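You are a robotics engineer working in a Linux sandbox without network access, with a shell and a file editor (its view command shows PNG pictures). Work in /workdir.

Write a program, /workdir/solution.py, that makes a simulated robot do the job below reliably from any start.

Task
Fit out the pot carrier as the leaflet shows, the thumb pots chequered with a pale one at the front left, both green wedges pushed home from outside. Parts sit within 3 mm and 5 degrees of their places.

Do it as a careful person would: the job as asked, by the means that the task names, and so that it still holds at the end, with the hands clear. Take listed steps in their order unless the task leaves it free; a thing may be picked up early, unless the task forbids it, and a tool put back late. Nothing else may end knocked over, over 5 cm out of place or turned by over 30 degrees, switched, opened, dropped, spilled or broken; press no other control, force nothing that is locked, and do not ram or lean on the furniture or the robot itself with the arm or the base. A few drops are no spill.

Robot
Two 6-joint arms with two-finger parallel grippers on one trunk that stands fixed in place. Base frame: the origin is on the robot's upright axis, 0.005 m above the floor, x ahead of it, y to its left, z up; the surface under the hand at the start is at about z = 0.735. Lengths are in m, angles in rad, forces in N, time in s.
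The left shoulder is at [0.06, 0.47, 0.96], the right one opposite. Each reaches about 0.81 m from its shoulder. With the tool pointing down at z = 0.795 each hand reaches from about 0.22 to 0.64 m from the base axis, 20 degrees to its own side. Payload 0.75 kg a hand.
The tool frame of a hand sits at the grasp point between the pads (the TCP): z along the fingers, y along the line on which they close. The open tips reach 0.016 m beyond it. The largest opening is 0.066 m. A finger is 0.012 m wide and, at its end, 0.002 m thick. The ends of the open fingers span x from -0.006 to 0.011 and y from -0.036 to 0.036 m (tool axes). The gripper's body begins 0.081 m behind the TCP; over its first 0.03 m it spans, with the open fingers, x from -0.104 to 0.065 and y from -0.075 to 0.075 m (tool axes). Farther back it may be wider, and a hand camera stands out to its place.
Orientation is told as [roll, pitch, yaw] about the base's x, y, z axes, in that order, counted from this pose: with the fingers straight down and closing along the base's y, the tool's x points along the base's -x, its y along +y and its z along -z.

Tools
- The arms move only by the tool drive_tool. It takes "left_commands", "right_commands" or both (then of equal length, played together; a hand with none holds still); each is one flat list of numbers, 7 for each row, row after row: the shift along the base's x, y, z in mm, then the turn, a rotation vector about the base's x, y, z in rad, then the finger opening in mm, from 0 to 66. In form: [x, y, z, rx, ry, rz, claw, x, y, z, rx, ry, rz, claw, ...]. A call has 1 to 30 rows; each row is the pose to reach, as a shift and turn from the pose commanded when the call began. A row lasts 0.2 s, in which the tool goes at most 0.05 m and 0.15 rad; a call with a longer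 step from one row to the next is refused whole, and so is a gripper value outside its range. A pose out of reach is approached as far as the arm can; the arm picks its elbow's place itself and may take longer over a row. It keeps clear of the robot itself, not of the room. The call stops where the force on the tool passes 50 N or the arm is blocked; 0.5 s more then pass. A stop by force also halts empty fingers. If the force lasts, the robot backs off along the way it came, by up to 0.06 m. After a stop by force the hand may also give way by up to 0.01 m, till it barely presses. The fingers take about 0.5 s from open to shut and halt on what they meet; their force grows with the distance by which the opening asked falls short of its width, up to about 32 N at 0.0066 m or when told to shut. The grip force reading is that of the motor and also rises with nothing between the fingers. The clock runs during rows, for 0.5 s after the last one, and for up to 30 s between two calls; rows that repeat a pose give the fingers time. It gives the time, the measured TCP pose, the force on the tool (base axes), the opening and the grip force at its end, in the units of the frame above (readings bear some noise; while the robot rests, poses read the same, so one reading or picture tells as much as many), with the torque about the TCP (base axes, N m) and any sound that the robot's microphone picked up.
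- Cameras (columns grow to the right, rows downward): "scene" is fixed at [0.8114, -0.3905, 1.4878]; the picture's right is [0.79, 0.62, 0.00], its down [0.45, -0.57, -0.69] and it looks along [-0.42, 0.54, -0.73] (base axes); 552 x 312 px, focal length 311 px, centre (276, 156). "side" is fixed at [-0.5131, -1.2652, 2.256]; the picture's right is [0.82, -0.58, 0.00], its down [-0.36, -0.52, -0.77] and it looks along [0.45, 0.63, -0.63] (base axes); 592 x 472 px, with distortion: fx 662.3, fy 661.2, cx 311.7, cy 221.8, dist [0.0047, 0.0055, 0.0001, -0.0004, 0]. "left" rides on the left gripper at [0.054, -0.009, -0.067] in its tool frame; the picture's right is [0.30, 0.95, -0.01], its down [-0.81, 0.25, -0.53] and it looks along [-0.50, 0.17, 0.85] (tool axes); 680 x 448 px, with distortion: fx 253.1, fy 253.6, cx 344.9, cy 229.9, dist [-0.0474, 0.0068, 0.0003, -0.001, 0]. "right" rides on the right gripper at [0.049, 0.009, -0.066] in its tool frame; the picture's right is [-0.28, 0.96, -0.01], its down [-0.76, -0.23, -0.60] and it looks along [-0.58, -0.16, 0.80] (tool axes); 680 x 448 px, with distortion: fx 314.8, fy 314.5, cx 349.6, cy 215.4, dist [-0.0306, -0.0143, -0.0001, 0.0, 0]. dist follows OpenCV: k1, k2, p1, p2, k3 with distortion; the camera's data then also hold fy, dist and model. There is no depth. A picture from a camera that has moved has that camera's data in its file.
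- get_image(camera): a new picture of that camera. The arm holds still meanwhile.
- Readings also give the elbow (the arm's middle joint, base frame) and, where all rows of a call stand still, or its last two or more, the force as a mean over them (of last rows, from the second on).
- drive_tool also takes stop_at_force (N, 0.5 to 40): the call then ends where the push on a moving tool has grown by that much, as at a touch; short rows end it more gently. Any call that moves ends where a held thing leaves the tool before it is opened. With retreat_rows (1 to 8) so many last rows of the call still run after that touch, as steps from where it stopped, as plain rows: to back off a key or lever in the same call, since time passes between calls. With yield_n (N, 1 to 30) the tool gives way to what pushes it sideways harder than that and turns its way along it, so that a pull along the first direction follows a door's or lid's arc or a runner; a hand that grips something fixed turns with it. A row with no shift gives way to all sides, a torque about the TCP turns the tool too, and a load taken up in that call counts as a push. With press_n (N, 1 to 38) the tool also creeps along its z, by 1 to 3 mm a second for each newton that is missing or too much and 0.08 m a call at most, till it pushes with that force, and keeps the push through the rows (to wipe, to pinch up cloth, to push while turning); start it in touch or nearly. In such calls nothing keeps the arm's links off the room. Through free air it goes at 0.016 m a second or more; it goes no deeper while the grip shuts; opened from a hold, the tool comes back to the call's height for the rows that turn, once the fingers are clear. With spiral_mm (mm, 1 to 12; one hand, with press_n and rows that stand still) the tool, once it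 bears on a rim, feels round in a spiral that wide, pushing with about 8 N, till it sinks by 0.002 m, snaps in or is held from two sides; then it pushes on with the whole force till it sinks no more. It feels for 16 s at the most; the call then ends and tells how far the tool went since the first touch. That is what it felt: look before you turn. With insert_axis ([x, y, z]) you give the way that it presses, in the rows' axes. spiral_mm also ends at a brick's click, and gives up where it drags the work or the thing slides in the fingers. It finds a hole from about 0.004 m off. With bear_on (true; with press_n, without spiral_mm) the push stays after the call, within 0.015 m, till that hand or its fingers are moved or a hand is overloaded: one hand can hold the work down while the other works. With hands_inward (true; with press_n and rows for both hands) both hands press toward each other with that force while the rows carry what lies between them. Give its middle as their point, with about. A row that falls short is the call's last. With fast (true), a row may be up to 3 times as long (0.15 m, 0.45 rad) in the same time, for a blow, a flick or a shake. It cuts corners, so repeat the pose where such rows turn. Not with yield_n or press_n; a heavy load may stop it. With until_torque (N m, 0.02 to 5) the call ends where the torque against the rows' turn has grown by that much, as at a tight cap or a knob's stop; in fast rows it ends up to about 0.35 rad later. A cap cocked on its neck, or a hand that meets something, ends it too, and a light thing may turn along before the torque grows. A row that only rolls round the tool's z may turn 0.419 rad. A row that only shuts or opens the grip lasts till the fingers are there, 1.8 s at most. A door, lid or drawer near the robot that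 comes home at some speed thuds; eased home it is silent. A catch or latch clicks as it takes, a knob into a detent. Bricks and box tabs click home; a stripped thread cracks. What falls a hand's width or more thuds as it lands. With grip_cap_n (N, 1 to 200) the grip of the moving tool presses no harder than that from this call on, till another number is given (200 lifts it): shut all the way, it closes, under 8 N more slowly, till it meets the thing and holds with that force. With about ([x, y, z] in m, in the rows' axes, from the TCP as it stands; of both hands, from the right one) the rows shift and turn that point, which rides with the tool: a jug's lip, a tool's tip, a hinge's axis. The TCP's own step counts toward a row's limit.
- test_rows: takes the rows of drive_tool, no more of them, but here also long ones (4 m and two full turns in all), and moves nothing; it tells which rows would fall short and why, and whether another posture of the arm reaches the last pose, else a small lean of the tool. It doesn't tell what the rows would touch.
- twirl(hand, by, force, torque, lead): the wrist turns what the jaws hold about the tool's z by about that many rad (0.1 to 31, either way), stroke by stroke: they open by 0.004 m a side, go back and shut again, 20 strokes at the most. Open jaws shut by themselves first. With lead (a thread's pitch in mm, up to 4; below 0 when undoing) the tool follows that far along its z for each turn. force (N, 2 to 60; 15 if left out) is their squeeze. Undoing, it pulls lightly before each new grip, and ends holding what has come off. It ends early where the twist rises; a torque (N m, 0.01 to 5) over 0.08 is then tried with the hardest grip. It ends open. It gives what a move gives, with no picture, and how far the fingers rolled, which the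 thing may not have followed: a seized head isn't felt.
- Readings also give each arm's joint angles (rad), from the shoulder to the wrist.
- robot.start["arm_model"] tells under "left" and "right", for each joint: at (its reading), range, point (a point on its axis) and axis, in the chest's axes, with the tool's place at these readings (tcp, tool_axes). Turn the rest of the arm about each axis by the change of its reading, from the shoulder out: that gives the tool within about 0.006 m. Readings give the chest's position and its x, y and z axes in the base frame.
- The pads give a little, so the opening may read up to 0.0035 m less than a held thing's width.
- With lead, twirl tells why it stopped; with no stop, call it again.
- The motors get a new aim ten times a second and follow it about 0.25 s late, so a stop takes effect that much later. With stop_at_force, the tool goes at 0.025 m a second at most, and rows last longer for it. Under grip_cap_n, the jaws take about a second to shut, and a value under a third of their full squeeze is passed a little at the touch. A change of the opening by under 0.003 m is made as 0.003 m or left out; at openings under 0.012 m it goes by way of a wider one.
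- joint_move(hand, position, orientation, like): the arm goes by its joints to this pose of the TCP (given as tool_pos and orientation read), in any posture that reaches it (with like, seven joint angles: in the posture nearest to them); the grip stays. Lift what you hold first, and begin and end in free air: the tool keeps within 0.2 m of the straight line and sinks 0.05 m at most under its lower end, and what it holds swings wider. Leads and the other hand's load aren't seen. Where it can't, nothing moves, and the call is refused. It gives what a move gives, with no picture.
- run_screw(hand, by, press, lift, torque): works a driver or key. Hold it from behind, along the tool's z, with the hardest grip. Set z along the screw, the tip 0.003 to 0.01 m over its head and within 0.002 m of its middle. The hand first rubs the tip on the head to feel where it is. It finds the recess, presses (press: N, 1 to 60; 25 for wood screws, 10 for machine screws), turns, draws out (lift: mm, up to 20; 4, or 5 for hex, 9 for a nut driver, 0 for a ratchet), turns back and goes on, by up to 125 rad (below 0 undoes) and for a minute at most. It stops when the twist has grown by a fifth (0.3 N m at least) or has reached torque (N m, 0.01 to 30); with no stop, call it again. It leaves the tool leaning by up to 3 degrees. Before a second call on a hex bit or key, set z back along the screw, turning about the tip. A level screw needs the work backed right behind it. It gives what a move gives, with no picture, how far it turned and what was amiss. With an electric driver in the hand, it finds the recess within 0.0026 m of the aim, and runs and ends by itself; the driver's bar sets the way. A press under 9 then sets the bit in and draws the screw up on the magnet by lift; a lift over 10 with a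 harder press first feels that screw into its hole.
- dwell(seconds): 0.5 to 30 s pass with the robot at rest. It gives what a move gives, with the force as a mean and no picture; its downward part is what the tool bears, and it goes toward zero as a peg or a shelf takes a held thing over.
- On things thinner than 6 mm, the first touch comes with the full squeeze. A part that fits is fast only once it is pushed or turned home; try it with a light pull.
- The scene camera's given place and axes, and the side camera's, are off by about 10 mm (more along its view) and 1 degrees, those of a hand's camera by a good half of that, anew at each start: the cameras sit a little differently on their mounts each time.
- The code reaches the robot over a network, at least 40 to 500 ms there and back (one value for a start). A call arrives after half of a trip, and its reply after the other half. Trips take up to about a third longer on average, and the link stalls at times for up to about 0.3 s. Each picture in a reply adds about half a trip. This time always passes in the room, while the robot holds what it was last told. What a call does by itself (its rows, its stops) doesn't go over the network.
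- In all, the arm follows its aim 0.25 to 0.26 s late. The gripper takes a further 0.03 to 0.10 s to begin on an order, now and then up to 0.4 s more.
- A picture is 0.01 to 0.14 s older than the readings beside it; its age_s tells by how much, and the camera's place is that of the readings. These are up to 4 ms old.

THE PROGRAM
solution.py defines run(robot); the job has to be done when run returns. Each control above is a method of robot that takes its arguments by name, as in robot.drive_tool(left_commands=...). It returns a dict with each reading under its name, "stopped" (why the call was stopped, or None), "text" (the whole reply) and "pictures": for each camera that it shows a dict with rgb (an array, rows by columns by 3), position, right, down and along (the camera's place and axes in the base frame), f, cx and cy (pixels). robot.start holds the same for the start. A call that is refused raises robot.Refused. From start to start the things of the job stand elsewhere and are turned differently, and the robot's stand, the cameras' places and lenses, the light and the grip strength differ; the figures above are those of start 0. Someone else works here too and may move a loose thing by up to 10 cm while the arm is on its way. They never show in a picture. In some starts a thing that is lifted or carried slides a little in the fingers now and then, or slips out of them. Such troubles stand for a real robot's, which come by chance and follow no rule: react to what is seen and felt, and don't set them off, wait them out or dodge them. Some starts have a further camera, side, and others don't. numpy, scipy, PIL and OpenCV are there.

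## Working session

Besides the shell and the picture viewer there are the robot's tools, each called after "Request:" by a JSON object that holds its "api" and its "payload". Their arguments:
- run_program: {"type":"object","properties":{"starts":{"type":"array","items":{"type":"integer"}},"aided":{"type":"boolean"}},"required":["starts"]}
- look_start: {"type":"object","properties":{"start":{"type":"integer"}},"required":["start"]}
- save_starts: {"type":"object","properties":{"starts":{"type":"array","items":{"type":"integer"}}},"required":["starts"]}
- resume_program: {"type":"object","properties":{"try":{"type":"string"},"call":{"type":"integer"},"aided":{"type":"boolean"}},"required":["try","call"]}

Start 0 reads:
time: 0.0
left_tool_pos: [0.3343, 0.2507, 1.0867]
left_orientation: [0.009, 0.01, -0.004]
left_wrist_force: [-0.1, 0.4, 0.5]
left_ft_torque: [-0.02, 0.0, 0.03]
left_finger_gap: 0.0659
left_finger_force: 0.0
left_joint angles: [0.674, -0.016, 0.0, 1.501, 0.0, 1.67, 0.67]
left_elbow: [0.1031, 0.4361, 1.2612]
right_tool_pos: [0.3488, -0.0437, 0.9581]
right_orientation: [-0.014, 0.01, 0.005]
right_wrist_force: [0.9, -0.7, 0.6]
right_ft_torque: [-0.01, 0.01, 0.01]
right_finger_gap: 0.0659
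right_finger_force: 0.1
right_joint angles: [0.976, 0.602, 0.0, 1.021, 0.0, 1.536, 0.969]
right_elbow: [0.183, -0.2888, 1.1739]
chest position: [0.0002, -0.0001, 0.9598]
chest axes: [[1.0, 0.0, 0.0], [0.0, 1.0, 0.0], [0.0, 0.0, 1.0]]
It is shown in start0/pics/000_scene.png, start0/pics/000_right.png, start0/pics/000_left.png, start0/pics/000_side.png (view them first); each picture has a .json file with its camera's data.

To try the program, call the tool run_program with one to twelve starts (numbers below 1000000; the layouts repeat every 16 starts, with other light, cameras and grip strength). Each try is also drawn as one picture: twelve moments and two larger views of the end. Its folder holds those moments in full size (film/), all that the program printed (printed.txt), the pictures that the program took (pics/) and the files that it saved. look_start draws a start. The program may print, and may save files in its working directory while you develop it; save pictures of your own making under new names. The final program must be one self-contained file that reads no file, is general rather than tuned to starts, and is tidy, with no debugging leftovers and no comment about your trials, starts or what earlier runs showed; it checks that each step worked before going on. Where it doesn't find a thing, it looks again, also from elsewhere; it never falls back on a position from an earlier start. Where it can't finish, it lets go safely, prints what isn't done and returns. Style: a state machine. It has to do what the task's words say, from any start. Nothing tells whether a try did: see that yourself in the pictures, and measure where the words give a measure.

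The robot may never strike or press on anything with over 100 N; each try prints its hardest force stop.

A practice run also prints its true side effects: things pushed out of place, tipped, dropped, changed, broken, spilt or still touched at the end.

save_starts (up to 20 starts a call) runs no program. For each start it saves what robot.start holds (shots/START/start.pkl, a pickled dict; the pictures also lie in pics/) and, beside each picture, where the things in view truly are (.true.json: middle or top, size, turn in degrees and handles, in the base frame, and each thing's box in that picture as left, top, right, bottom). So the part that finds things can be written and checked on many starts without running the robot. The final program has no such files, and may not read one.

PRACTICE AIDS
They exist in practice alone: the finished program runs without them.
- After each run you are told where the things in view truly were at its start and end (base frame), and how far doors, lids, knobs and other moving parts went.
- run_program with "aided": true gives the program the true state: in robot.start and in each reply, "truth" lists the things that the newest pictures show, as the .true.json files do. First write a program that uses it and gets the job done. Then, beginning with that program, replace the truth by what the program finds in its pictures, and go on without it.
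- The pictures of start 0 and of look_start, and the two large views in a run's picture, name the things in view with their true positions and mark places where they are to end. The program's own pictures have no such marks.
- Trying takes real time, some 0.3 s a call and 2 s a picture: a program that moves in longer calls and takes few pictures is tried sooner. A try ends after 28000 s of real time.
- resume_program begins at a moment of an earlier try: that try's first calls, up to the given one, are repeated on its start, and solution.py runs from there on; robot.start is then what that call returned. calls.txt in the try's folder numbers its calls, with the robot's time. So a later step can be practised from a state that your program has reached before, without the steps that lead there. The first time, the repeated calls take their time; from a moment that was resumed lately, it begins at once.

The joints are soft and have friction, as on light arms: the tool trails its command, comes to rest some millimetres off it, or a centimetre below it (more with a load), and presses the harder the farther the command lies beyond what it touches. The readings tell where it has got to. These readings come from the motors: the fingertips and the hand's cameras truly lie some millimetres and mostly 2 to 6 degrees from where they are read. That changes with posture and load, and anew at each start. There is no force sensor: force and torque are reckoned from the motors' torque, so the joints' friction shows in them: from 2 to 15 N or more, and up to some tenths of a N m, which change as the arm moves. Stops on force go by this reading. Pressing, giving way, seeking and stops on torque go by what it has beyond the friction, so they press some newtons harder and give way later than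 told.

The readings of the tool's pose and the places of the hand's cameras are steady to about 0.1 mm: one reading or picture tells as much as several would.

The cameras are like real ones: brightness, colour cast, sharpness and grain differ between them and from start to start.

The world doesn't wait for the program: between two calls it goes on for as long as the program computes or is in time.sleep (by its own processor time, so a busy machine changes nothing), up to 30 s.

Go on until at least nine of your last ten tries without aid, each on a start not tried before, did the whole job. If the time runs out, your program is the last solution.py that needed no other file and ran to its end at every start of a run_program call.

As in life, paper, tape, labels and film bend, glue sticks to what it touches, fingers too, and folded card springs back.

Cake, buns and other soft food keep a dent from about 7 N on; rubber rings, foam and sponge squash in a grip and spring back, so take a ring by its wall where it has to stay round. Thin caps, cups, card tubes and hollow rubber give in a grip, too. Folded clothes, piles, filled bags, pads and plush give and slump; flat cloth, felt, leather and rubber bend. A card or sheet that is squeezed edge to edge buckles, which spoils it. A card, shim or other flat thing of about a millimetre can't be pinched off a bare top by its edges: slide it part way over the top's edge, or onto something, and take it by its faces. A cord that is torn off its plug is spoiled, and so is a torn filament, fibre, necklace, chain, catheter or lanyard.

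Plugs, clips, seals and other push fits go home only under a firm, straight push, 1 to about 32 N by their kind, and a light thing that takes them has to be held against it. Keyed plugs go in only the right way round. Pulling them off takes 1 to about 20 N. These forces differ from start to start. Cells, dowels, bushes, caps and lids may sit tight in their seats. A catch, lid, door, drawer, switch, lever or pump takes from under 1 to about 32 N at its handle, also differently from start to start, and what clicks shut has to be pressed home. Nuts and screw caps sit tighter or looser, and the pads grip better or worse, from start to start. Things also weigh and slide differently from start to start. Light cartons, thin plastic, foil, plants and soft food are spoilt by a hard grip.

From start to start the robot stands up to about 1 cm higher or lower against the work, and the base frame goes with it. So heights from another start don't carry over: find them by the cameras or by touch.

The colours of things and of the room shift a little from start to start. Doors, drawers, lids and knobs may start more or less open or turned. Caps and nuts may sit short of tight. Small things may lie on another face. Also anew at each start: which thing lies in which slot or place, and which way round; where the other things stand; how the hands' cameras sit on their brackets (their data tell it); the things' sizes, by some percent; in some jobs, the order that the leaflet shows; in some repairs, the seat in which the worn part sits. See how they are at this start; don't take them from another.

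```bash
cd /workdir; ls -laR . | head -50; cat start0/pics/*.json; nproc; python3 -c "import cv2, numpy, scipy; print(cv2.__version__, numpy.__version__, scipy.__version__)"
```

```text
.:
total 16
drwxr-xr-x  4 agent agent 4096 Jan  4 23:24 .
drwxr-xr-x 22 root  root  4096 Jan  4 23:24 ..
drwxr-xr-x  2 agent agent 4096 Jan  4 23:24 pics
drwxr-xr-x  3 agent agent 4096 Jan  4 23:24 start0

./pics:
total 8
drwxr-xr-x 2 agent agent 4096 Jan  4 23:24 .
drwxr-xr-x 4 agent agent 4096 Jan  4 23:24 ..

./start0:
total 12
drwxr-xr-x 3 agent agent 4096 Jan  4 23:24 .
drwxr-xr-x 4 agent agent 4096 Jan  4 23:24 ..
drwxr-xr-x 2 agent agent 4096 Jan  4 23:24 pics

./start0/pics:
total 1708
drwxr-xr-x 2 agent agent   4096 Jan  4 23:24 .
drwxr-xr-x 3 agent agent   4096 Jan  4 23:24 ..
-rw-r--r-- 1 agent agent    275 Jan  1  1970 000_left.json
-rw-r--r-- 1 agent agent 462719 Jan  1  1970 000_left.png
-rw-r--r-- 1 agent agent    277 Jan  1  1970 000_right.json
-rw-r--r-- 1 agent agent 489473 Jan  1  1970 000_right.png
-rw-r--r-- 1 agent agent    197 Jan  1  1970 000_scene.json
-rw-r--r-- 1 agent agent 302379 Jan  1  1970 000_scene.png
-rw-r--r-- 1 agent agent    277 Jan  1  1970 000_side.json
-rw-r--r-- 1 agent agent 463898 Jan  1  1970 000_side.png
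{"position": [0.2804, 0.2406, 1.1536], "right": [-0.2983, 0.9542, 0.0217], "down": [0.819, 0.2443, 0.5193], "along": [0.4902, 0.1727, -0.8543], "f": 253.1, "cx": 344.9, "cy": 229.9, "fy": 253.6, "dist": [-0.0474, 0.0068, 0.0003, -0.001, 0], "model": "radial", "age_s": 0.027}{"position": [0.3006, -0.0352, 1.0239], "right": [0.2762, 0.9611, -0.0025], "down": [0.7712, -0.2201, 0.5974], "along": [0.5736, -0.1669, -0.802], "f": 314.8, "cx": 349.6, "cy": 215.4, "fy": 314.5, "dist": [-0.0306, -0.0143, -0.0001, 0.0, 0], "model": "radial", "age_s": 0.026}{"position": [0.8114, -0.3905, 1.4878], "right": [0.7867, 0.6174, 0.0], "down": [0.4479, -0.5707, -0.6882], "along": [-0.4249, 0.5414, -0.7255], "f": 310.8, "cx": 276.0, "cy": 156.0, "age_s": 0.03}{"position": [-0.5131, -1.2652, 2.256], "right": [0.8178, -0.5755, 0.0], "down": [-0.3647, -0.5182, -0.7736], "along": [0.4452, 0.6327, -0.6337], "f": 662.3, "cx": 311.7, "cy": 221.8, "fy": 661.2, "dist": [0.0047, 0.0055, 0.0001, -0.0004, 0], "model": "radial", "age_s": 0.025}2
4.12.0 2.3.5 1.16.1
```

View /workdir/start0/pics/000_scene.png

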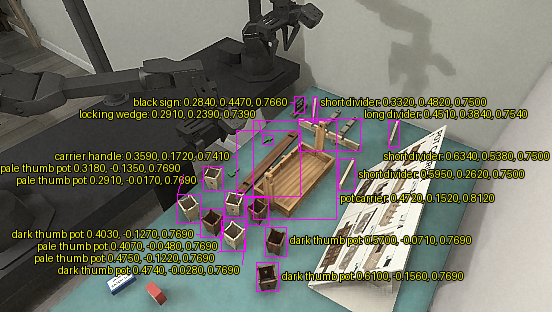

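View /workdir/start0/pics/000_right.png

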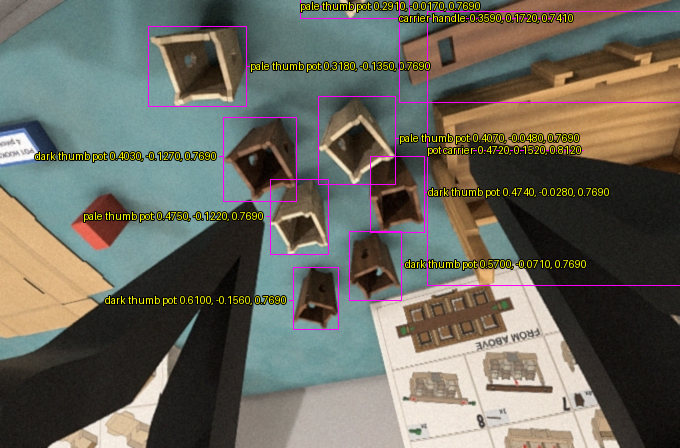

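View /workdir/start0/pics/000_left.png

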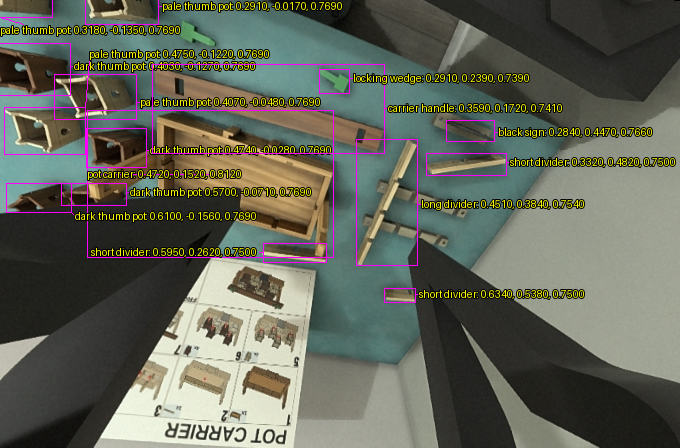

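View /workdir/start0/pics/000_side.png

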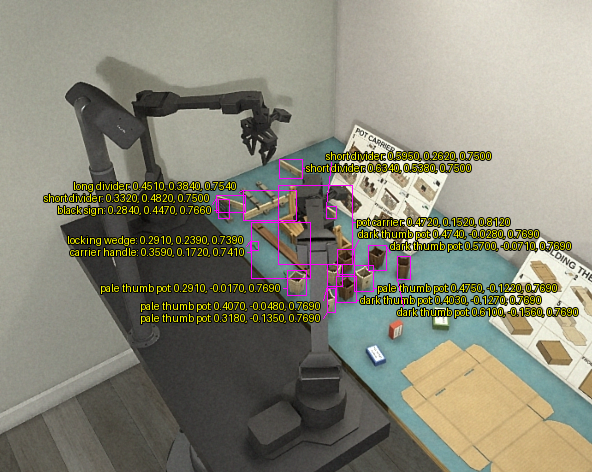

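Request:
{"api": "save_starts", "payload": {"starts": [0,1,2,3,4,5,6,7,8,9,10,11,12,13,14,15]}}

```text
shots/0: start.pkl, pics/000_scene.true.json, pics/000_right.true.json, pics/000_left.true.json, pics/000_side.true.json
shots/1: start.pkl, pics/000_scene.true.json, pics/000_right.true.json, pics/000_left.true.json, pics/000_side.true.json
shots/2: start.pkl, pics/000_scene.true.json, pics/000_right.true.json, pics/000_left.true.json, pics/000_side.true.json
shots/3: start.pkl, pics/000_scene.true.json, pics/000_right.true.json, pics/000_left.true.json, pics/000_side.true.json
shots/4: start.pkl, pics/000_scene.true.json, pics/000_right.true.json, pics/000_left.true.json, pics/000_side.true.json
shots/5: start.pkl, pics/000_scene.true.json, pics/000_right.true.json, pics/000_left.true.json, pics/000_side.true.json
shots/6: start.pkl, pics/000_scene.true.json, pics/000_right.true.json, pics/000_left.true.json, pics/000_side.true.json
shots/7: start.pkl, pics/000_scene.true.json, pics/000_right.true.json, pics/000_left.true.json, pics/000_side.true.json
shots/8: start.pkl, pics/000_scene.true.json, pics/000_right.true.json, pics/000_left.true.json, pics/000_side.true.json
shots/9: start.pkl, pics/000_scene.true.json, pics/000_right.true.json, pics/000_left.true.json, pics/000_side.true.json
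shots/10: start.pkl, pics/000_scene.true.json, pics/000_right.true.json, pics/000_left.true.json, pics/000_side.true.json
shots/11: start.pkl, pics/000_scene.true.json, pics/000_right.true.json, pics/000_left.true.json, pics/000_side.true.json
shots/12: start.pkl, pics/000_scene.true.json, pics/000_right.true.json, pics/000_left.true.json, pics/000_side.true.json
shots/13: start.pkl, pics/000_scene.true.json, pics/000_right.true.json, pics/000_left.true.json, pics/000_side.true.json
shots/14: start.pkl, pics/000_scene.true.json, pics/000_right.true.json, pics/000_left.true.json, pics/000_side.true.json
shots/15: start.pkl, pics/000_scene.true.json, pics/000_right.true.json, pics/000_left.true.json, pics/000_side.true.json
```

```bash
cd /workdir; ls -R shots/0; cat shots/0/pics/000_scene.true.json; echo; python3 -c "
import pickle
d=pickle.load(open('shots/0/start.pkl','rb'))
for k,v in d.items():
    if k=='pictures':
        for c,p in v.items(): print(c,{a:(b if a!='rgb' else b.shape) for a,b in p.items()})
    else: print(k,v)
"
```

```text
shots/0:
pics
start.pkl

shots/0/pics:
000_left.json
000_left.png
000_left.true.json
000_right.json
000_right.png
000_right.true.json
000_scene.json
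000_scene.png
000_scene.true.json
000_side.json
000_side.png
000_side.true.json
{"time_s": 0.0, "things": [{"name": "pot carrier", "centre": [0.472, 0.152, 0.812], "size": [0.273, 0.141, 0.153], "yaw": -90.0, "tilt": 0, "foot_top_z": [0.735, 0.888], "box": [253, 120, 336, 219]}, {"name": "long divider", "centre": [0.451, 0.384, 0.754], "size": [0.242, 0.008, 0.029], "yaw": 1.0, "tilt": 0, "foot_top_z": [0.739, 0.768], "box": [298, 118, 360, 151]}, {"name": "black sign", "centre": [0.284, 0.447, 0.766], "size": [0.059, 0.004, 0.055], "yaw": -89.0, "tilt": 0, "foot_top_z": [0.739, 0.794], "box": [294, 96, 304, 113]}, {"name": "short divider", "centre": [0.332, 0.482, 0.75], "size": [0.12, 0.008, 0.029], "yaw": 118.0, "tilt": 0, "foot_top_z": [0.735, 0.764], "box": [312, 97, 317, 122]}, {"name": "short divider", "centre": [0.634, 0.538, 0.75], "size": [0.12, 0.008, 0.029], "yaw": -79.0, "tilt": 0, "foot_top_z": [0.735, 0.764], "box": [388, 120, 399, 146]}, {"name": "short divider", "centre": [0.595, 0.262, 0.75], "size": [0.12, 0.008, 0.029], "yaw": -81.0, "tilt": 0, "foot_top_z": [0.735, 0.764], "box": [338, 159, 355, 190]}, {"name": "pale thumb pot", "centre": [0.291, -0.017, 0.769], "size": [0.042, 0.044, 0.067], "yaw": -68.0, "tilt": 0, "foot_top_z": [0.735, 0.802], "box": [203, 166, 222, 190]}, {"name": "dark thumb pot", "centre": [0.57, -0.071, 0.769], "size": [0.042, 0.044, 0.067], "yaw": -164.0, "tilt": 0, "foot_top_z": [0.735, 0.802], "box": [265, 227, 286, 256]}, {"name": "dark thumb pot", "centre": [0.403, -0.127, 0.769], "size": [0.042, 0.044, 0.067], "yaw": -84.0, "tilt": 0, "foot_top_z": [0.735, 0.802], "box": [200, 208, 223, 237]}, {"name": "pale thumb pot", "centre": [0.407, -0.048, 0.769], "size": [0.042, 0.044, 0.067], "yaw": -67.0, "tilt": 0, "foot_top_z":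 [0.735, 0.802], "box": [224, 191, 244, 217]}, {"name": "pale thumb pot", "centre": [0.475, -0.122, 0.769], "size": [0.042, 0.044, 0.067], "yaw": -89.0, "tilt": 0, "foot_top_z": [0.735, 0.802], "box": [221, 220, 245, 251]}, {"name": "dark thumb pot", "centre": [0.474, -0.028, 0.769], "size": [0.042, 0.044, 0.067], "yaw": -89.0, "tilt": 0, "foot_top_z": [0.735, 0.802], "box": [246, 197, 268, 225]}, {"name": "dark thumb pot", "centre": [0.61, -0.156, 0.769], "size": [0.042, 0.044, 0.067], "yaw": -42.0, "tilt": 0, "foot_top_z": [0.735, 0.802], "box": [256, 262, 278, 291]}, {"name": "pale thumb pot", "centre": [0.318, -0.135, 0.769], "size": [0.042, 0.044, 0.067], "yaw": 77.0, "tilt": 0, "foot_top_z": [0.735, 0.802], "box": [177, 194, 200, 223]}, {"name": "carrier handle", "centre": [0.359, 0.172, 0.741], "size": [0.329, 0.033, 0.012], "yaw": -86.0, "tilt": 0, "foot_top_z": [0.735, 0.747], "box": [236, 130, 300, 196]}, {"name": "locking wedge", "centre": [0.291, 0.239, 0.739], "size": [0.042, 0.02, 0.009], "yaw": -98.0, "tilt": 0, "foot_top_z": [0.735, 0.744], "box": [262, 135, 273, 144]}]}
stopped None
text time: 0.0
left_tool_pos: [0.3343, 0.2507, 1.0867]
left_orientation: [0.009, 0.01, -0.004]
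left_wrist_force: [-0.1, 0.4, 0.5]
left_ft_torque: [-0.02, 0.0, 0.03]
left_finger_gap: 0.0659
left_finger_force: 0.0
left_joint angles: [0.674, -0.016, 0.0, 1.501, 0.0, 1.67, 0.67]
left_elbow: [0.1031, 0.4361, 1.2612]
right_tool_pos: [0.3488, -0.0437, 0.9581]
right_orientation: [-0.014, 0.01, 0.005]
right_wrist_force: [0.9, -0.7, 0.6]
right_ft_torque: [-0.01, 0.01, 0.01]
right_finger_gap: 0.0659
right_finger_force: 0.1
right_joint angles: [0.976, 0.602, 0.0, 1.021, 0.0, 1.536, 0.969]
right_elbow: [0.183, -0.2888, 1.1739]
chest position: [0.0002, -0.0001, 0.9598]
chest axes: [[1.0, 0.0, 0.0], [0.0, 1.0, 0.0], [0.0, 0.0, 1.0]]
time 0.0
left_tool_pos [0.3343, 0.2507, 1.0867]
left_orientation [0.009, 0.01, -0.004]
left_wrist_force [-0.1, 0.4, 0.5]
left_ft_torque [-0.02, 0.0, 0.03]
left_finger_gap 0.0659
left_finger_force 0.0
left_joint angles [0.674, -0.016, 0.0, 1.501, 0.0, 1.67, 0.67]
left_elbow [0.1031, 0.4361, 1.2612]
right_tool_pos [0.3488, -0.0437, 0.9581]
right_orientation [-0.014, 0.01, 0.005]
right_wrist_force [0.9, -0.7, 0.6]
right_ft_torque [-0.01, 0.01, 0.01]
right_finger_gap 0.0659
right_finger_force 0.1
right_joint angles [0.976, 0.602, 0.0, 1.021, 0.0, 1.536, 0.969]
right_elbow [0.183, -0.2888, 1.1739]
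chest position [0.0002, -0.0001, 0.9598]
chest axes [[1.0, 0.0, 0.0], [0.0, 1.0, 0.0], [0.0, 0.0, 1.0]]
scene {'position': array([ 0.8114, -0.3905,  1.4878]), 'right': array([0.7867, 0.6174, 0.    ]), 'down': array([ 0.4479, -0.5707, -0.6882]), 'along': array([-0.4249,  0.5414, -0.7255]), 'f': 310.8, 'cx': 276.0, 'cy': 156.0, 'age_s': 0.03, 'rgb': (312, 552, 3)}
right {'position': array([ 0.3006, -0.0352,  1.0239]), 'right': array([ 0.2762,  0.9611, -0.0025]), 'down': array([ 0.7712, -0.2201,  0.5974]), 'along': array([ 0.5736, -0.1669, -0.802 ]), 'f': 314.8, 'cx': 349.6, 'cy': 215.4, 'fy': 314.5, 'dist': array([-0.0306, -0.0143, -0.0001,  0.    ,  0.    ]), 'model': 'radial', 'age_s': 0.026, 'rgb': (448, 680, 3)}
left {'position': array([0.2804, 0.2406, 1.1536]), 'right': array([-0.2983,  0.9542,  0.0217]), 'down': array([0.819 , 0.2443, 0.5193]), 'along': array([ 0.4902,  0.1727, -0.8543]), 'f': 253.1, 'cx': 344.9, 'cy': 229.9, 'fy': 253.6, 'dist': array([-0.0474,  0.0068,  0.0003, -0.001 ,  0.    ]), 'model': 'radial', 'age_s': 0.027, 'rgb': (448, 680, 3)}
side {'position': array([-0.5131, -1.2652,  2.256 ]), 'right': array([ 0.8178, -0.5755,  0.    ]), 'down': array([-0.3647, -0.5182, -0.7736]), 'along': array([ 0.4452,  0.6327, -0.6337]), 'f': 662.3, 'cx': 311.7, 'cy': 221.8, 'fy': 661.2, 'dist': array([ 0.0047,  0.0055,  0.0001, -0.0004,  0.    ]), 'model': 'radial', 'age_s': 0.025, 'rgb': (472, 592, 3)}
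arm_model {'left': {'at': [0.6744, -0.01553, 0.0, 1.50151, 0.00017, 1.66976, 0.67038], 'range': [[-3.05433, 3.05433], [-1.81514, 1.22173], [0.0, 0.0], [0.03491, 3.10669], [-3.05433, 3.05433], [-1.8326, 2.19911], [-3.05433, 3.05433]], 'point': [[0.06, 0.47, -0.0481], [0.06, 0.47, 0.0], [0.06, 0.47, 0.0], [0.1029, 0.4357, 0.3009], [0.2585, 0.3113, 0.3178], [0.3363, 0.2491, 0.3263], [0.3352, 0.25, 0.2216]], 'axis': [[0.0, 0.0, -1.0], [0.6245, 0.7811, 0.0], [0.0, 0.0, 0.0], [0.6245, 0.7811, 0.0], [-0.7783, 0.6222, -0.0847], [0.6245, 0.781, -0.0002], [0.0112, -0.0088, 0.9999]], 'slides': [False, False, False, False, False, False, False], 'tcp': [0.3342, 0.2508, 0.1266], 'tool_axes': [[-0.9999, 0.0032, 0.0105], [0.0033, 1.0, 0.0087], [-0.0104, 0.0088, -0.9999]]}, 'right': {'at': [0.97512, 0.60196, 0.0, 1.02084, 0.00052, 1.53659, 0.96813], 'range': [[-3.05433, 3.05433], [-1.81514, 1.22173], [0.0, 0.0], [0.03491, 3.10669], [-3.05433, 3.05433], [-1.8326, 2.19911], [-3.05433, 3.05433]], 'point': [[0.06, -0.47, -0.048], [0.06, -0.47, 0.0], [0.06, -0.47, 0.0], [0.1829, -0.2888, 0.2136], [0.2949, -0.1234, 0.2032], [0.351, -0.0408, 0.198], [0.3499, -0.0423, 0.0932]], 'axis': [[0.0, 0.0, 1.0], [-0.8277, 0.5611, 0.0], [0.0, 0.0, 0.0], [-0.8277, 0.5611, 0.0], [0.5604, 0.8266, -0.052], [-0.8277, 0.5612, 0.0006], [-0.0104, -0.0143, -0.9998]], 'slides': [False, False, False, False, False, False, False], 'tcp': [0.349, -0.0437, -0.0017], 'tool_axes': [[-0.9999, -0.0061, 0.0097], [-0.0062, 0.9999, -0.0143], [-0.0096, -0.0143, -0.9999]]}}
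```

```bash
cd /workdir; mkdir -p dev v; cat > dev/alltruth.py <<'E'
import json,glob,pickle,numpy as np
for s in range(16):
    th={}
    for f in sorted(glob.glob(f'shots/{s}/pics/*.true.json')):
        for t in json.load(open(f))['things']:
            th[(t['name'],tuple(t['centre']))]=t
    d=pickle.load(open(f'shots/{s}/start.pkl','rb'))
    print('---',s,list(d['pictures']),d['left_tool_pos'],d['right_tool_pos'],[ (c,p['rgb'].shape[:2],p['f']) for c,p in d['pictures'].items()], d['pictures']['scene']['position'])
    for k in sorted(th):
        t=th[k]; print('  ',t['name'],t['centre'],t['size'],t['yaw'],t['tilt'],t['foot_top_z'],{a:b for a,b in t.items() if a not in('name','centre','size','yaw','tilt','foot_top_z','box')} or '')
E
python3 dev/alltruth.py > dev/alltruth.txt; head -85 dev/alltruth.txt; grep -e '---' dev/alltruth.txt; grep -e 'pot carrier' dev/alltruth.txt
```

```text
--- 0 ['scene', 'right', 'left', 'side'] [0.3343, 0.2507, 1.0867] [0.3488, -0.0437, 0.9581] [('scene', (312, 552), 310.8), ('right', (448, 680), 314.8), ('left', (448, 680), 253.1), ('side', (472, 592), 662.3)] [ 0.8114 -0.3905  1.4878]
   black sign [0.284, 0.447, 0.766] [0.059, 0.004, 0.055] -89.0 0 [0.739, 0.794] 
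   carrier handle [0.359, 0.172, 0.741] [0.329, 0.033, 0.012] -86.0 0 [0.735, 0.747] 
   dark thumb pot [0.403, -0.127, 0.769] [0.042, 0.044, 0.067] -84.0 0 [0.735, 0.802] 
   dark thumb pot [0.474, -0.028, 0.769] [0.042, 0.044, 0.067] -89.0 0 [0.735, 0.802] 
   dark thumb pot [0.57, -0.071, 0.769] [0.042, 0.044, 0.067] -164.0 0 [0.735, 0.802] 
   dark thumb pot [0.61, -0.156, 0.769] [0.042, 0.044, 0.067] -42.0 0 [0.735, 0.802] 
   locking wedge [0.291, 0.239, 0.739] [0.042, 0.02, 0.009] -98.0 0 [0.735, 0.744] 
   long divider [0.451, 0.384, 0.754] [0.242, 0.008, 0.029] 1.0 0 [0.739, 0.768] 
   pale thumb pot [0.291, -0.017, 0.769] [0.042, 0.044, 0.067] -68.0 0 [0.735, 0.802] 
   pale thumb pot [0.318, -0.135, 0.769] [0.042, 0.044, 0.067] 77.0 0 [0.735, 0.802] 
   pale thumb pot [0.407, -0.048, 0.769] [0.042, 0.044, 0.067] -67.0 0 [0.735, 0.802] 
   pale thumb pot [0.475, -0.122, 0.769] [0.042, 0.044, 0.067] -89.0 0 [0.735, 0.802] 
   pot carrier [0.472, 0.152, 0.812] [0.273, 0.141, 0.153] -90.0 0 [0.735, 0.888] 
   short divider [0.332, 0.482, 0.75] [0.12, 0.008, 0.029] 118.0 0 [0.735, 0.764] 
   short divider [0.595, 0.262, 0.75] [0.12, 0.008, 0.029] -81.0 0 [0.735, 0.764] 
   short divider [0.634, 0.538, 0.75] [0.12, 0.008, 0.029] -79.0 0 [0.735, 0.764] 
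--- 1 ['scene', 'right', 'left', 'side'] [0.3688, 0.2666, 1.0067] [0.3411, -0.088, 1.021] [('scene', (312, 552), 428.6), ('right', (448, 680), 285.4), ('left', (448, 680), 314.3), ('side', (472, 592), 655.8)] [-0.1981 -0.6284  2.1192]
   black sign [0.389, 0.477, 0.767] [0.057, 0.004, 0.053] -95.0 0 [0.74, 0.794] 
   carrier handle [0.429, 0.205, 0.742] [0.32, 0.032, 0.011] -92.0 0 [0.737, 0.748] 
   dark thumb pot [0.338, -0.078, 0.769] [0.041, 0.042, 0.065] -103.0 0 [0.737, 0.802] 
   dark thumb pot [0.393, 0.0, 0.769] [0.041, 0.042, 0.065] 68.0 0 [0.737, 0.802] 
   dark thumb pot [0.472, -0.163, 0.769] [0.041, 0.042, 0.065] -90.0 0 [0.737, 0.802] 
   dark thumb pot [0.591, -0.088, 0.769] [0.041, 0.042, 0.065] -96.0 0 [0.737, 0.802] 
   locking wedge [0.516, 0.352, 0.741] [0.041, 0.019, 0.009] -83.0 0 [0.737, 0.745] 
   long divider [0.548, 0.395, 0.755] [0.235, 0.008, 0.029] -5.0 0 [0.741, 0.769] 
   pale thumb pot [0.476, -0.069, 0.769] [0.041, 0.042, 0.065] -109.0 0 [0.737, 0.802] 
   pale thumb pot [0.528, -0.017, 0.769] [0.041, 0.042, 0.065] -1.0 0 [0.737, 0.802] 
   pale thumb pot [0.542, -0.193, 0.769] [0.041, 0.042, 0.065] -88.0 0 [0.737, 0.802] 
   pale thumb pot [0.641, -0.003, 0.769] [0.041, 0.042, 0.065] -86.0 0 [0.737, 0.802] 
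   pot carrier [0.541, 0.16, 0.811] [0.266, 0.138, 0.149] -91.0 0 [0.737, 0.886] 
   short divider [0.645, 0.495, 0.751] [0.117, 0.008, 0.029] -77.0 0 [0.737, 0.765] 
   short divider [0.675, 0.356, 0.751] [0.117, 0.008, 0.029] -8.0 0 [0.737, 0.765] 
   short divider [0.759, 0.444, 0.751] [0.117, 0.008, 0.029] 170.0 0 [0.737, 0.765] 
--- 2 ['scene', 'right', 'left', 'side'] [0.3268, 0.3533, 1.0724] [0.2859, -0.0355, 1.051] [('scene', (312, 552), 389.8), ('right', (448, 680), 299.5), ('left', (448, 680), 246.0), ('side', (472, 592), 502.4)] [-0.1563 -0.2469  1.5019]
   black sign [0.294, 0.512, 0.78] [0.059, 0.004, 0.055] -97.0 0 [0.752, 0.807] 
   carrier handle [0.325, 0.226, 0.754] [0.33, 0.033, 0.012] -99.0 0 [0.748, 0.76] 
   dark thumb pot [0.244, -0.094, 0.782] [0.042, 0.044, 0.067] -140.0 0 [0.748, 0.816] 
   dark thumb pot [0.246, 0.006, 0.782] [0.042, 0.044, 0.067] -74.0 0 [0.748, 0.816] 
   dark thumb pot [0.347, -0.032, 0.782] [0.042, 0.044, 0.067] -96.0 0 [0.748, 0.816] 
   dark thumb pot [0.351, 0.036, 0.782] [0.042, 0.044, 0.067] -110.0 0 [0.748, 0.816] 
   locking wedge [0.267, 0.285, 0.753] [0.042, 0.02, 0.009] -94.0 0 [0.748, 0.757] 
   long divider [0.45, 0.425, 0.767] [0.242, 0.008, 0.029] -7.0 0 [0.752, 0.782] 
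   pale thumb pot [0.327, -0.11, 0.782] [0.042, 0.044, 0.067] 168.0 0 [0.748, 0.816] 
   pale thumb pot [0.409, -0.037, 0.782] [0.042, 0.044, 0.067] -98.0 0 [0.748, 0.816] 
   pale thumb pot [0.517, 0.051, 0.782] [0.042, 0.044, 0.067] -83.0 0 [0.748, 0.816] 
   pale thumb pot [0.554, -0.124, 0.782] [0.042, 0.044, 0.067] -104.0 0 [0.748, 0.816] 
   pot carrier [0.471, 0.221, 0.825] [0.274, 0.142, 0.154] -118.0 0 [0.748, 0.902] 
   short divider [0.381, 0.587, 0.763] [0.121, 0.008, 0.029] 114.0 0 [0.748, 0.778] 
   short divider [0.393, 0.476, 0.766] [0.121, 0.008, 0.029] 176.0 3 [0.748, 0.784] 
   short divider [0.615, 0.488, 0.763] [0.121, 0.008, 0.029] -145.0 0 [0.748, 0.778] 
--- 3 ['scene', 'right', 'left', 'side'] [0.4241, 0.3548, 1.0528] [0.3516, -0.017, 0.9615] [('scene', (312, 552), 428.6), ('right', (448, 680), 301.8), ('left', (448, 680), 267.1), ('side', (472, 592), 476.0)] [-0.1476 -0.4133  1.8506]
   black sign [0.3, 0.487, 0.769] [0.06, 0.004, 0.056] -97.0 0 [0.741, 0.797] 
   carrier handle [0.356, 0.206, 0.743] [0.334, 0.034, 0.012] -107.0 0 [0.737, 0.749] 
   dark thumb pot [0.242, -0.129, 0.771] [0.043, 0.044, 0.068] -70.0 0 [0.737, 0.805] 
   dark thumb pot [0.354, -0.117, 0.771] [0.043, 0.044, 0.068] 132.0 0 [0.737, 0.805] 
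   dark thumb pot [0.354, -0.018, 0.771] [0.043, 0.044, 0.068] -102.0 0 [0.737, 0.805] 
   dark thumb pot [0.438, -0.108, 0.771] [0.043, 0.044, 0.068] -112.0 0 [0.737, 0.805] 
   locking wedge [0.289, 0.331, 0.741] [0.043, 0.02, 0.009] -84.0 0 [0.737, 0.746] 
   long divider [0.456, 0.4, 0.756] [0.245, 0.008, 0.03] -7.0 0 [0.741, 0.771] 
   pale thumb pot [0.278, -0.003, 0.771] [0.043, 0.044, 0.068] -102.0 0 [0.737, 0.805] 
   pale thumb pot [0.416, 0.02, 0.771] [0.043, 0.044, 0.068] -85.0 0 [0.737, 0.805] 
   pale thumb pot [0.515, -0.178, 0.771] [0.043, 0.044, 0.068] -109.0 0 [0.737, 0.805] 
   pale thumb pot [0.52, -0.094, 0.771] [0.043, 0.044, 0.068] -116.0 0 [0.737, 0.805] 
   pot carrier [0.5, 0.206, 0.815] [0.277, 0.144, 0.155] 77.0 0 [0.737, 0.892] 
   short divider [0.348, 0.59, 0.752] [0.122, 0.008, 0.03] 60.0 0 [0.737, 0.767] 
   short divider [0.461, 0.445, 0.756] [0.122, 0.008, 0.03] -7.0 0 [0.741, 0.771] 
   short divider [0.532, 0.526, 0.752] [0.122, 0.008, 0.03] -95.0 0 [0.737, 0.767] 
--- 4 ['scene', 'right', 'left', 'side'] [0.2993, 0.1889, 1.0818] [0.2765, -0.0808, 1.0611] [('scene', (312, 552), 370.7), ('right', (448, 680), 286.6), ('left', (448, 680), 265.1), ('side', (472, 592), 655.8)] [ 0.7044 -0.4924  1.4578]
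   black sign [0.372, 0.46, 0.77] [0.057, 0.004, 0.054] -94.0 0 [0.743, 0.797] 
   carrier handle [0.423, 0.201, 0.745] [0.321, 0.033, 0.011] -100.0 0 [0.74, 0.751] 
   dark thumb pot [0.369, -0.021, 0.772] [0.041, 0.043, 0.066] -93.0 0 [0.74, 0.805] 
   dark thumb pot [0.438, -0.112, 0.772] [0.041, 0.043, 0.066] -77.0 0 [0.74, 0.805] 
   dark thumb pot [0.444, -0.182, 0.772] [0.041, 0.043, 0.066] -90.0 0 [0.74, 0.805] 
   dark thumb pot [0.521, -0.076, 0.772] [0.041, 0.043, 0.066] -106.0 0 [0.74, 0.805] 
   locking wedge [0.359, 0.216, 0.744] [0.041, 0.019, 0.009] 68.0 0 [0.74, 0.748] 
   long divider [0.582, 0.557, 0.754] [0.236, 0.008, 0.029] 178.0 0 [0.74, 0.768] 
   pale thumb pot [0.461, -0.022, 0.772] [0.041, 0.043, 0.066] -70.0 0 [0.74, 0.805] 
   pale thumb pot [0.517, -0.155, 0.772] [0.041, 0.043, 0.066] -108.0 0 [0.74, 0.805] 
   pale thumb pot [0.612, -0.134, 0.772] [0.041, 0.043, 0.066] -80.0 0 [0.74, 0.805] 
   pale thumb pot [0.62, -0.016, 0.772] [0.041, 0.043, 0.066] -99.0 0 [0.74, 0.805] 
   pot carrier [0.551, 0.155, 0.814] [0.267, 0.138, 0.15] -109.0 0 [0.74, 0.889] 
   short divider [0.429, 0.521, 0.754] [0.117, 0.008, 0.029] 129.0 0 [0.74, 0.768] 
   short divider [0.53, 0.319, 0.754] [0.117, 0.008, 0.029] -156.0 0 [0.74, 0.768] 
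   short divider [0.622, 0.376, 0.756] [0.117, 0.008, 0.029] -3.0 2 [0.74, 0.773] 
--- 0 ['scene', 'right', 'left', 'side'] [0.3343, 0.2507, 1.0867] [0.3488, -0.0437, 0.9581] [('scene', (312, 552), 310.8), ('right', (448, 680), 314.8), ('left', (448, 680), 253.1), ('side', (472, 592), 662.3)] [ 0.8114 -0.3905  1.4878]
--- 1 ['scene', 'right', 'left', 'side'] [0.3688, 0.2666, 1.0067] [0.3411, -0.088, 1.021] [('scene', (312, 552), 428.6), ('right', (448, 680), 285.4), ('left', (448, 680), 314.3), ('side', (472, 592), 655.8)] [-0.1981 -0.6284  2.1192]
--- 2 ['scene', 'right', 'left', 'side'] [0.3268, 0.3533, 1.0724] [0.2859, -0.0355, 1.051] [('scene', (312, 552), 389.8), ('right', (448, 680), 299.5), ('left', (448, 680), 246.0), ('side', (472, 592), 502.4)] [-0.1563 -0.2469  1.5019]
--- 3 ['scene', 'right', 'left', 'side'] [0.4241, 0.3548, 1.0528] [0.3516, -0.017, 0.9615] [('scene', (312, 552), 428.6), ('right', (448, 680), 301.8), ('left', (448, 680), 267.1), ('side', (472, 592), 476.0)] [-0.1476 -0.4133  1.8506]
--- 4 ['scene', 'right', 'left', 'side'] [0.2993, 0.1889, 1.0818] [0.2765, -0.0808, 1.0611] [('scene', (312, 552), 370.7), ('right', (448, 680), 286.6), ('left', (448, 680), 265.1), ('side', (472, 592), 655.8)] [ 0.7044 -0.4924  1.4578]
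--- 5 ['scene', 'right', 'left', 'side'] [0.398, 0.2079, 0.9959] [0.2697, -0.1022, 1.0849] [('scene', (312, 552), 428.6), ('right', (448, 680), 254.3), ('left', (448, 680), 291.9), ('side', (472, 592), 642.8)] [ 0.6468 -0.7522  1.7739]
--- 6 ['scene', 'right', 'left', 'side'] [0.3466, 0.2342, 1.0915] [0.28, -0.0674, 1.0437] [('scene', (312, 552), 321.9), ('right', (448, 680), 302.4), ('left', (448, 680), 260.3), ('side', (472, 592), 636.5)] [ 0.7239 -0.3742  1.6037]
--- 7 ['scene', 'right', 'left', 'side'] [0.406, 0.3351, 0.9952] [0.2871, -0.0271, 1.0454] [('scene', (312, 552), 407.8), ('right', (448, 680), 321.8), ('left', (448, 680), 331.3), ('side', (472, 592), 655.8)] [ 0.3752 -0.5597  1.4614]
--- 8 ['scene', 'right', 'left', 'side'] [0.4004, 0.2917, 1.0255] [0.3476, -0.0525, 0.9661] [('scene', (312, 552), 428.6), ('right', (448, 680), 300.2), ('left', (448, 680), 287.3), ('side', (472, 592), 461.7)] [-0.0444 -0.4159  1.9488]
--- 9 ['scene', 'right', 'left', 'side'] [0.4055, 0.3093, 1.0356] [0.3392, -0.0963, 1.0362] [('scene', (312, 552), 428.6), ('right', (448, 680), 276.1), ('left', (448, 680), 300.2), ('side', (472, 592), 524.8)] [-0.1774 -0.2023  1.4911]
--- 10 ['scene', 'right', 'left', 'side'] [0.3888, 0.2379, 1.0094] [0.2823, -0.0564, 1.0485] [('scene', (312, 552), 323.9), ('right', (448, 680), 339.5), ('left', (448, 680), 236.9), ('side', (472, 592), 564.6)] [ 0.7704 -0.278   1.6174]
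--- 11 ['scene', 'right', 'left', 'side'] [0.3449, 0.331, 1.0497] [0.3525, 0.0017, 0.9725] [('scene', (312, 552), 428.6), ('right', (448, 680), 296.2), ('left', (448, 680), 297.7), ('side', (472, 592), 523.8)] [-0.2596 -0.4715  2.2579]
--- 12 ['scene', 'right', 'left', 'side'] [0.446, 0.2996, 1.0229] [0.3511, -0.0258, 0.9729] [('scene', (312, 552), 387.7), ('right', (448, 680), 247.9), ('left', (448, 680), 278.3), ('side', (472, 592), 514.0)] [-0.111  -0.2908  1.4684]
--- 13 ['scene', 'right', 'left', 'side'] [0.3492, 0.2282, 1.0351] [0.3491, -0.0409, 0.9692] [('scene', (312, 552), 315.2), ('right', (448, 680), 325.8), ('left', (448, 680), 233.5), ('side', (472, 592), 515.8)] [ 0.7122 -0.2782  1.573 ]
--- 14 ['scene', 'right', 'left', 'side'] [0.3236, 0.3017, 1.0588] [0.3499, -0.04, 1.0072] [('scene', (312, 552), 368.4), ('right', (448, 680), 288.8), ('left', (448, 680), 306.6), ('side', (472, 592), 662.3)] [ 0.6543 -0.5369  1.3703]
--- 15 ['scene', 'right', 'left', 'side'] [0.3157, 0.159, 1.0608] [0.338, -0.1003, 1.0196] [('scene', (312, 552), 388.6), ('right', (448, 680), 255.9), ('left', (448, 680), 245.4), ('side', (472, 592), 642.8)] [ 0.7122 -0.3256  1.5508]
   pot carrier [0.472, 0.152, 0.812] [0.273, 0.141, 0.153] -90.0 0 [0.735, 0.888] 
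   pot carrier [0.541, 0.16, 0.811] [0.266, 0.138, 0.149] -91.0 0 [0.737, 0.886] 
   pot carrier [0.471, 0.221, 0.825] [0.274, 0.142, 0.154] -118.0 0 [0.748, 0.902] 
   pot carrier [0.5, 0.206, 0.815] [0.277, 0.144, 0.155] 77.0 0 [0.737, 0.892] 
   pot carrier [0.551, 0.155, 0.814] [0.267, 0.138, 0.15] -109.0 0 [0.74, 0.889] 
   pot carrier [0.515, 0.149, 0.824] [0.279, 0.144, 0.156] -98.0 0 [0.746, 0.902] 
   pot carrier [0.563, 0.171, 0.82] [0.266, 0.138, 0.149] -71.0 0 [0.745, 0.895] 
   pot carrier [0.48, 0.163, 0.818] [0.258, 0.134, 0.145] -91.0 0 [0.746, 0.89] 
   pot carrier [0.469, 0.159, 0.818] [0.272, 0.141, 0.152] -103.0 0 [0.742, 0.894] 
   pot carrier [0.506, 0.103, 0.815] [0.259, 0.134, 0.145] -89.0 0 [0.742, 0.887] 
   pot carrier [0.489, 0.146, 0.826] [0.276, 0.143, 0.155] -85.0 0 [0.749, 0.903] 
   pot carrier [0.474, 0.259, 0.828] [0.279, 0.144, 0.156] -79.0 0 [0.749, 0.906] 
   pot carrier [0.451, 0.201, 0.827] [0.277, 0.144, 0.155] -80.0 0 [0.75, 0.905] 
   pot carrier [0.442, 0.177, 0.823] [0.272, 0.141, 0.152] -90.0 0 [0.746, 0.899] 
   pot carrier [0.506, 0.183, 0.82] [0.272, 0.141, 0.152] -80.0 0 [0.743, 0.896] 
   pot carrier [0.452, 0.135, 0.816] [0.259, 0.134, 0.145] -94.0 0 [0.743, 0.888] 
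```

```bash
cd /workdir; python3 -c "
from PIL import Image
for c in ['left','right','scene']:
    im=Image.open(f'shots/0/pics/000_{c}.png'); im.resize((im.width*2,im.height*2),Image.LANCZOS).save(f'v/{c}.png')
"
```

```text
(no output)
```

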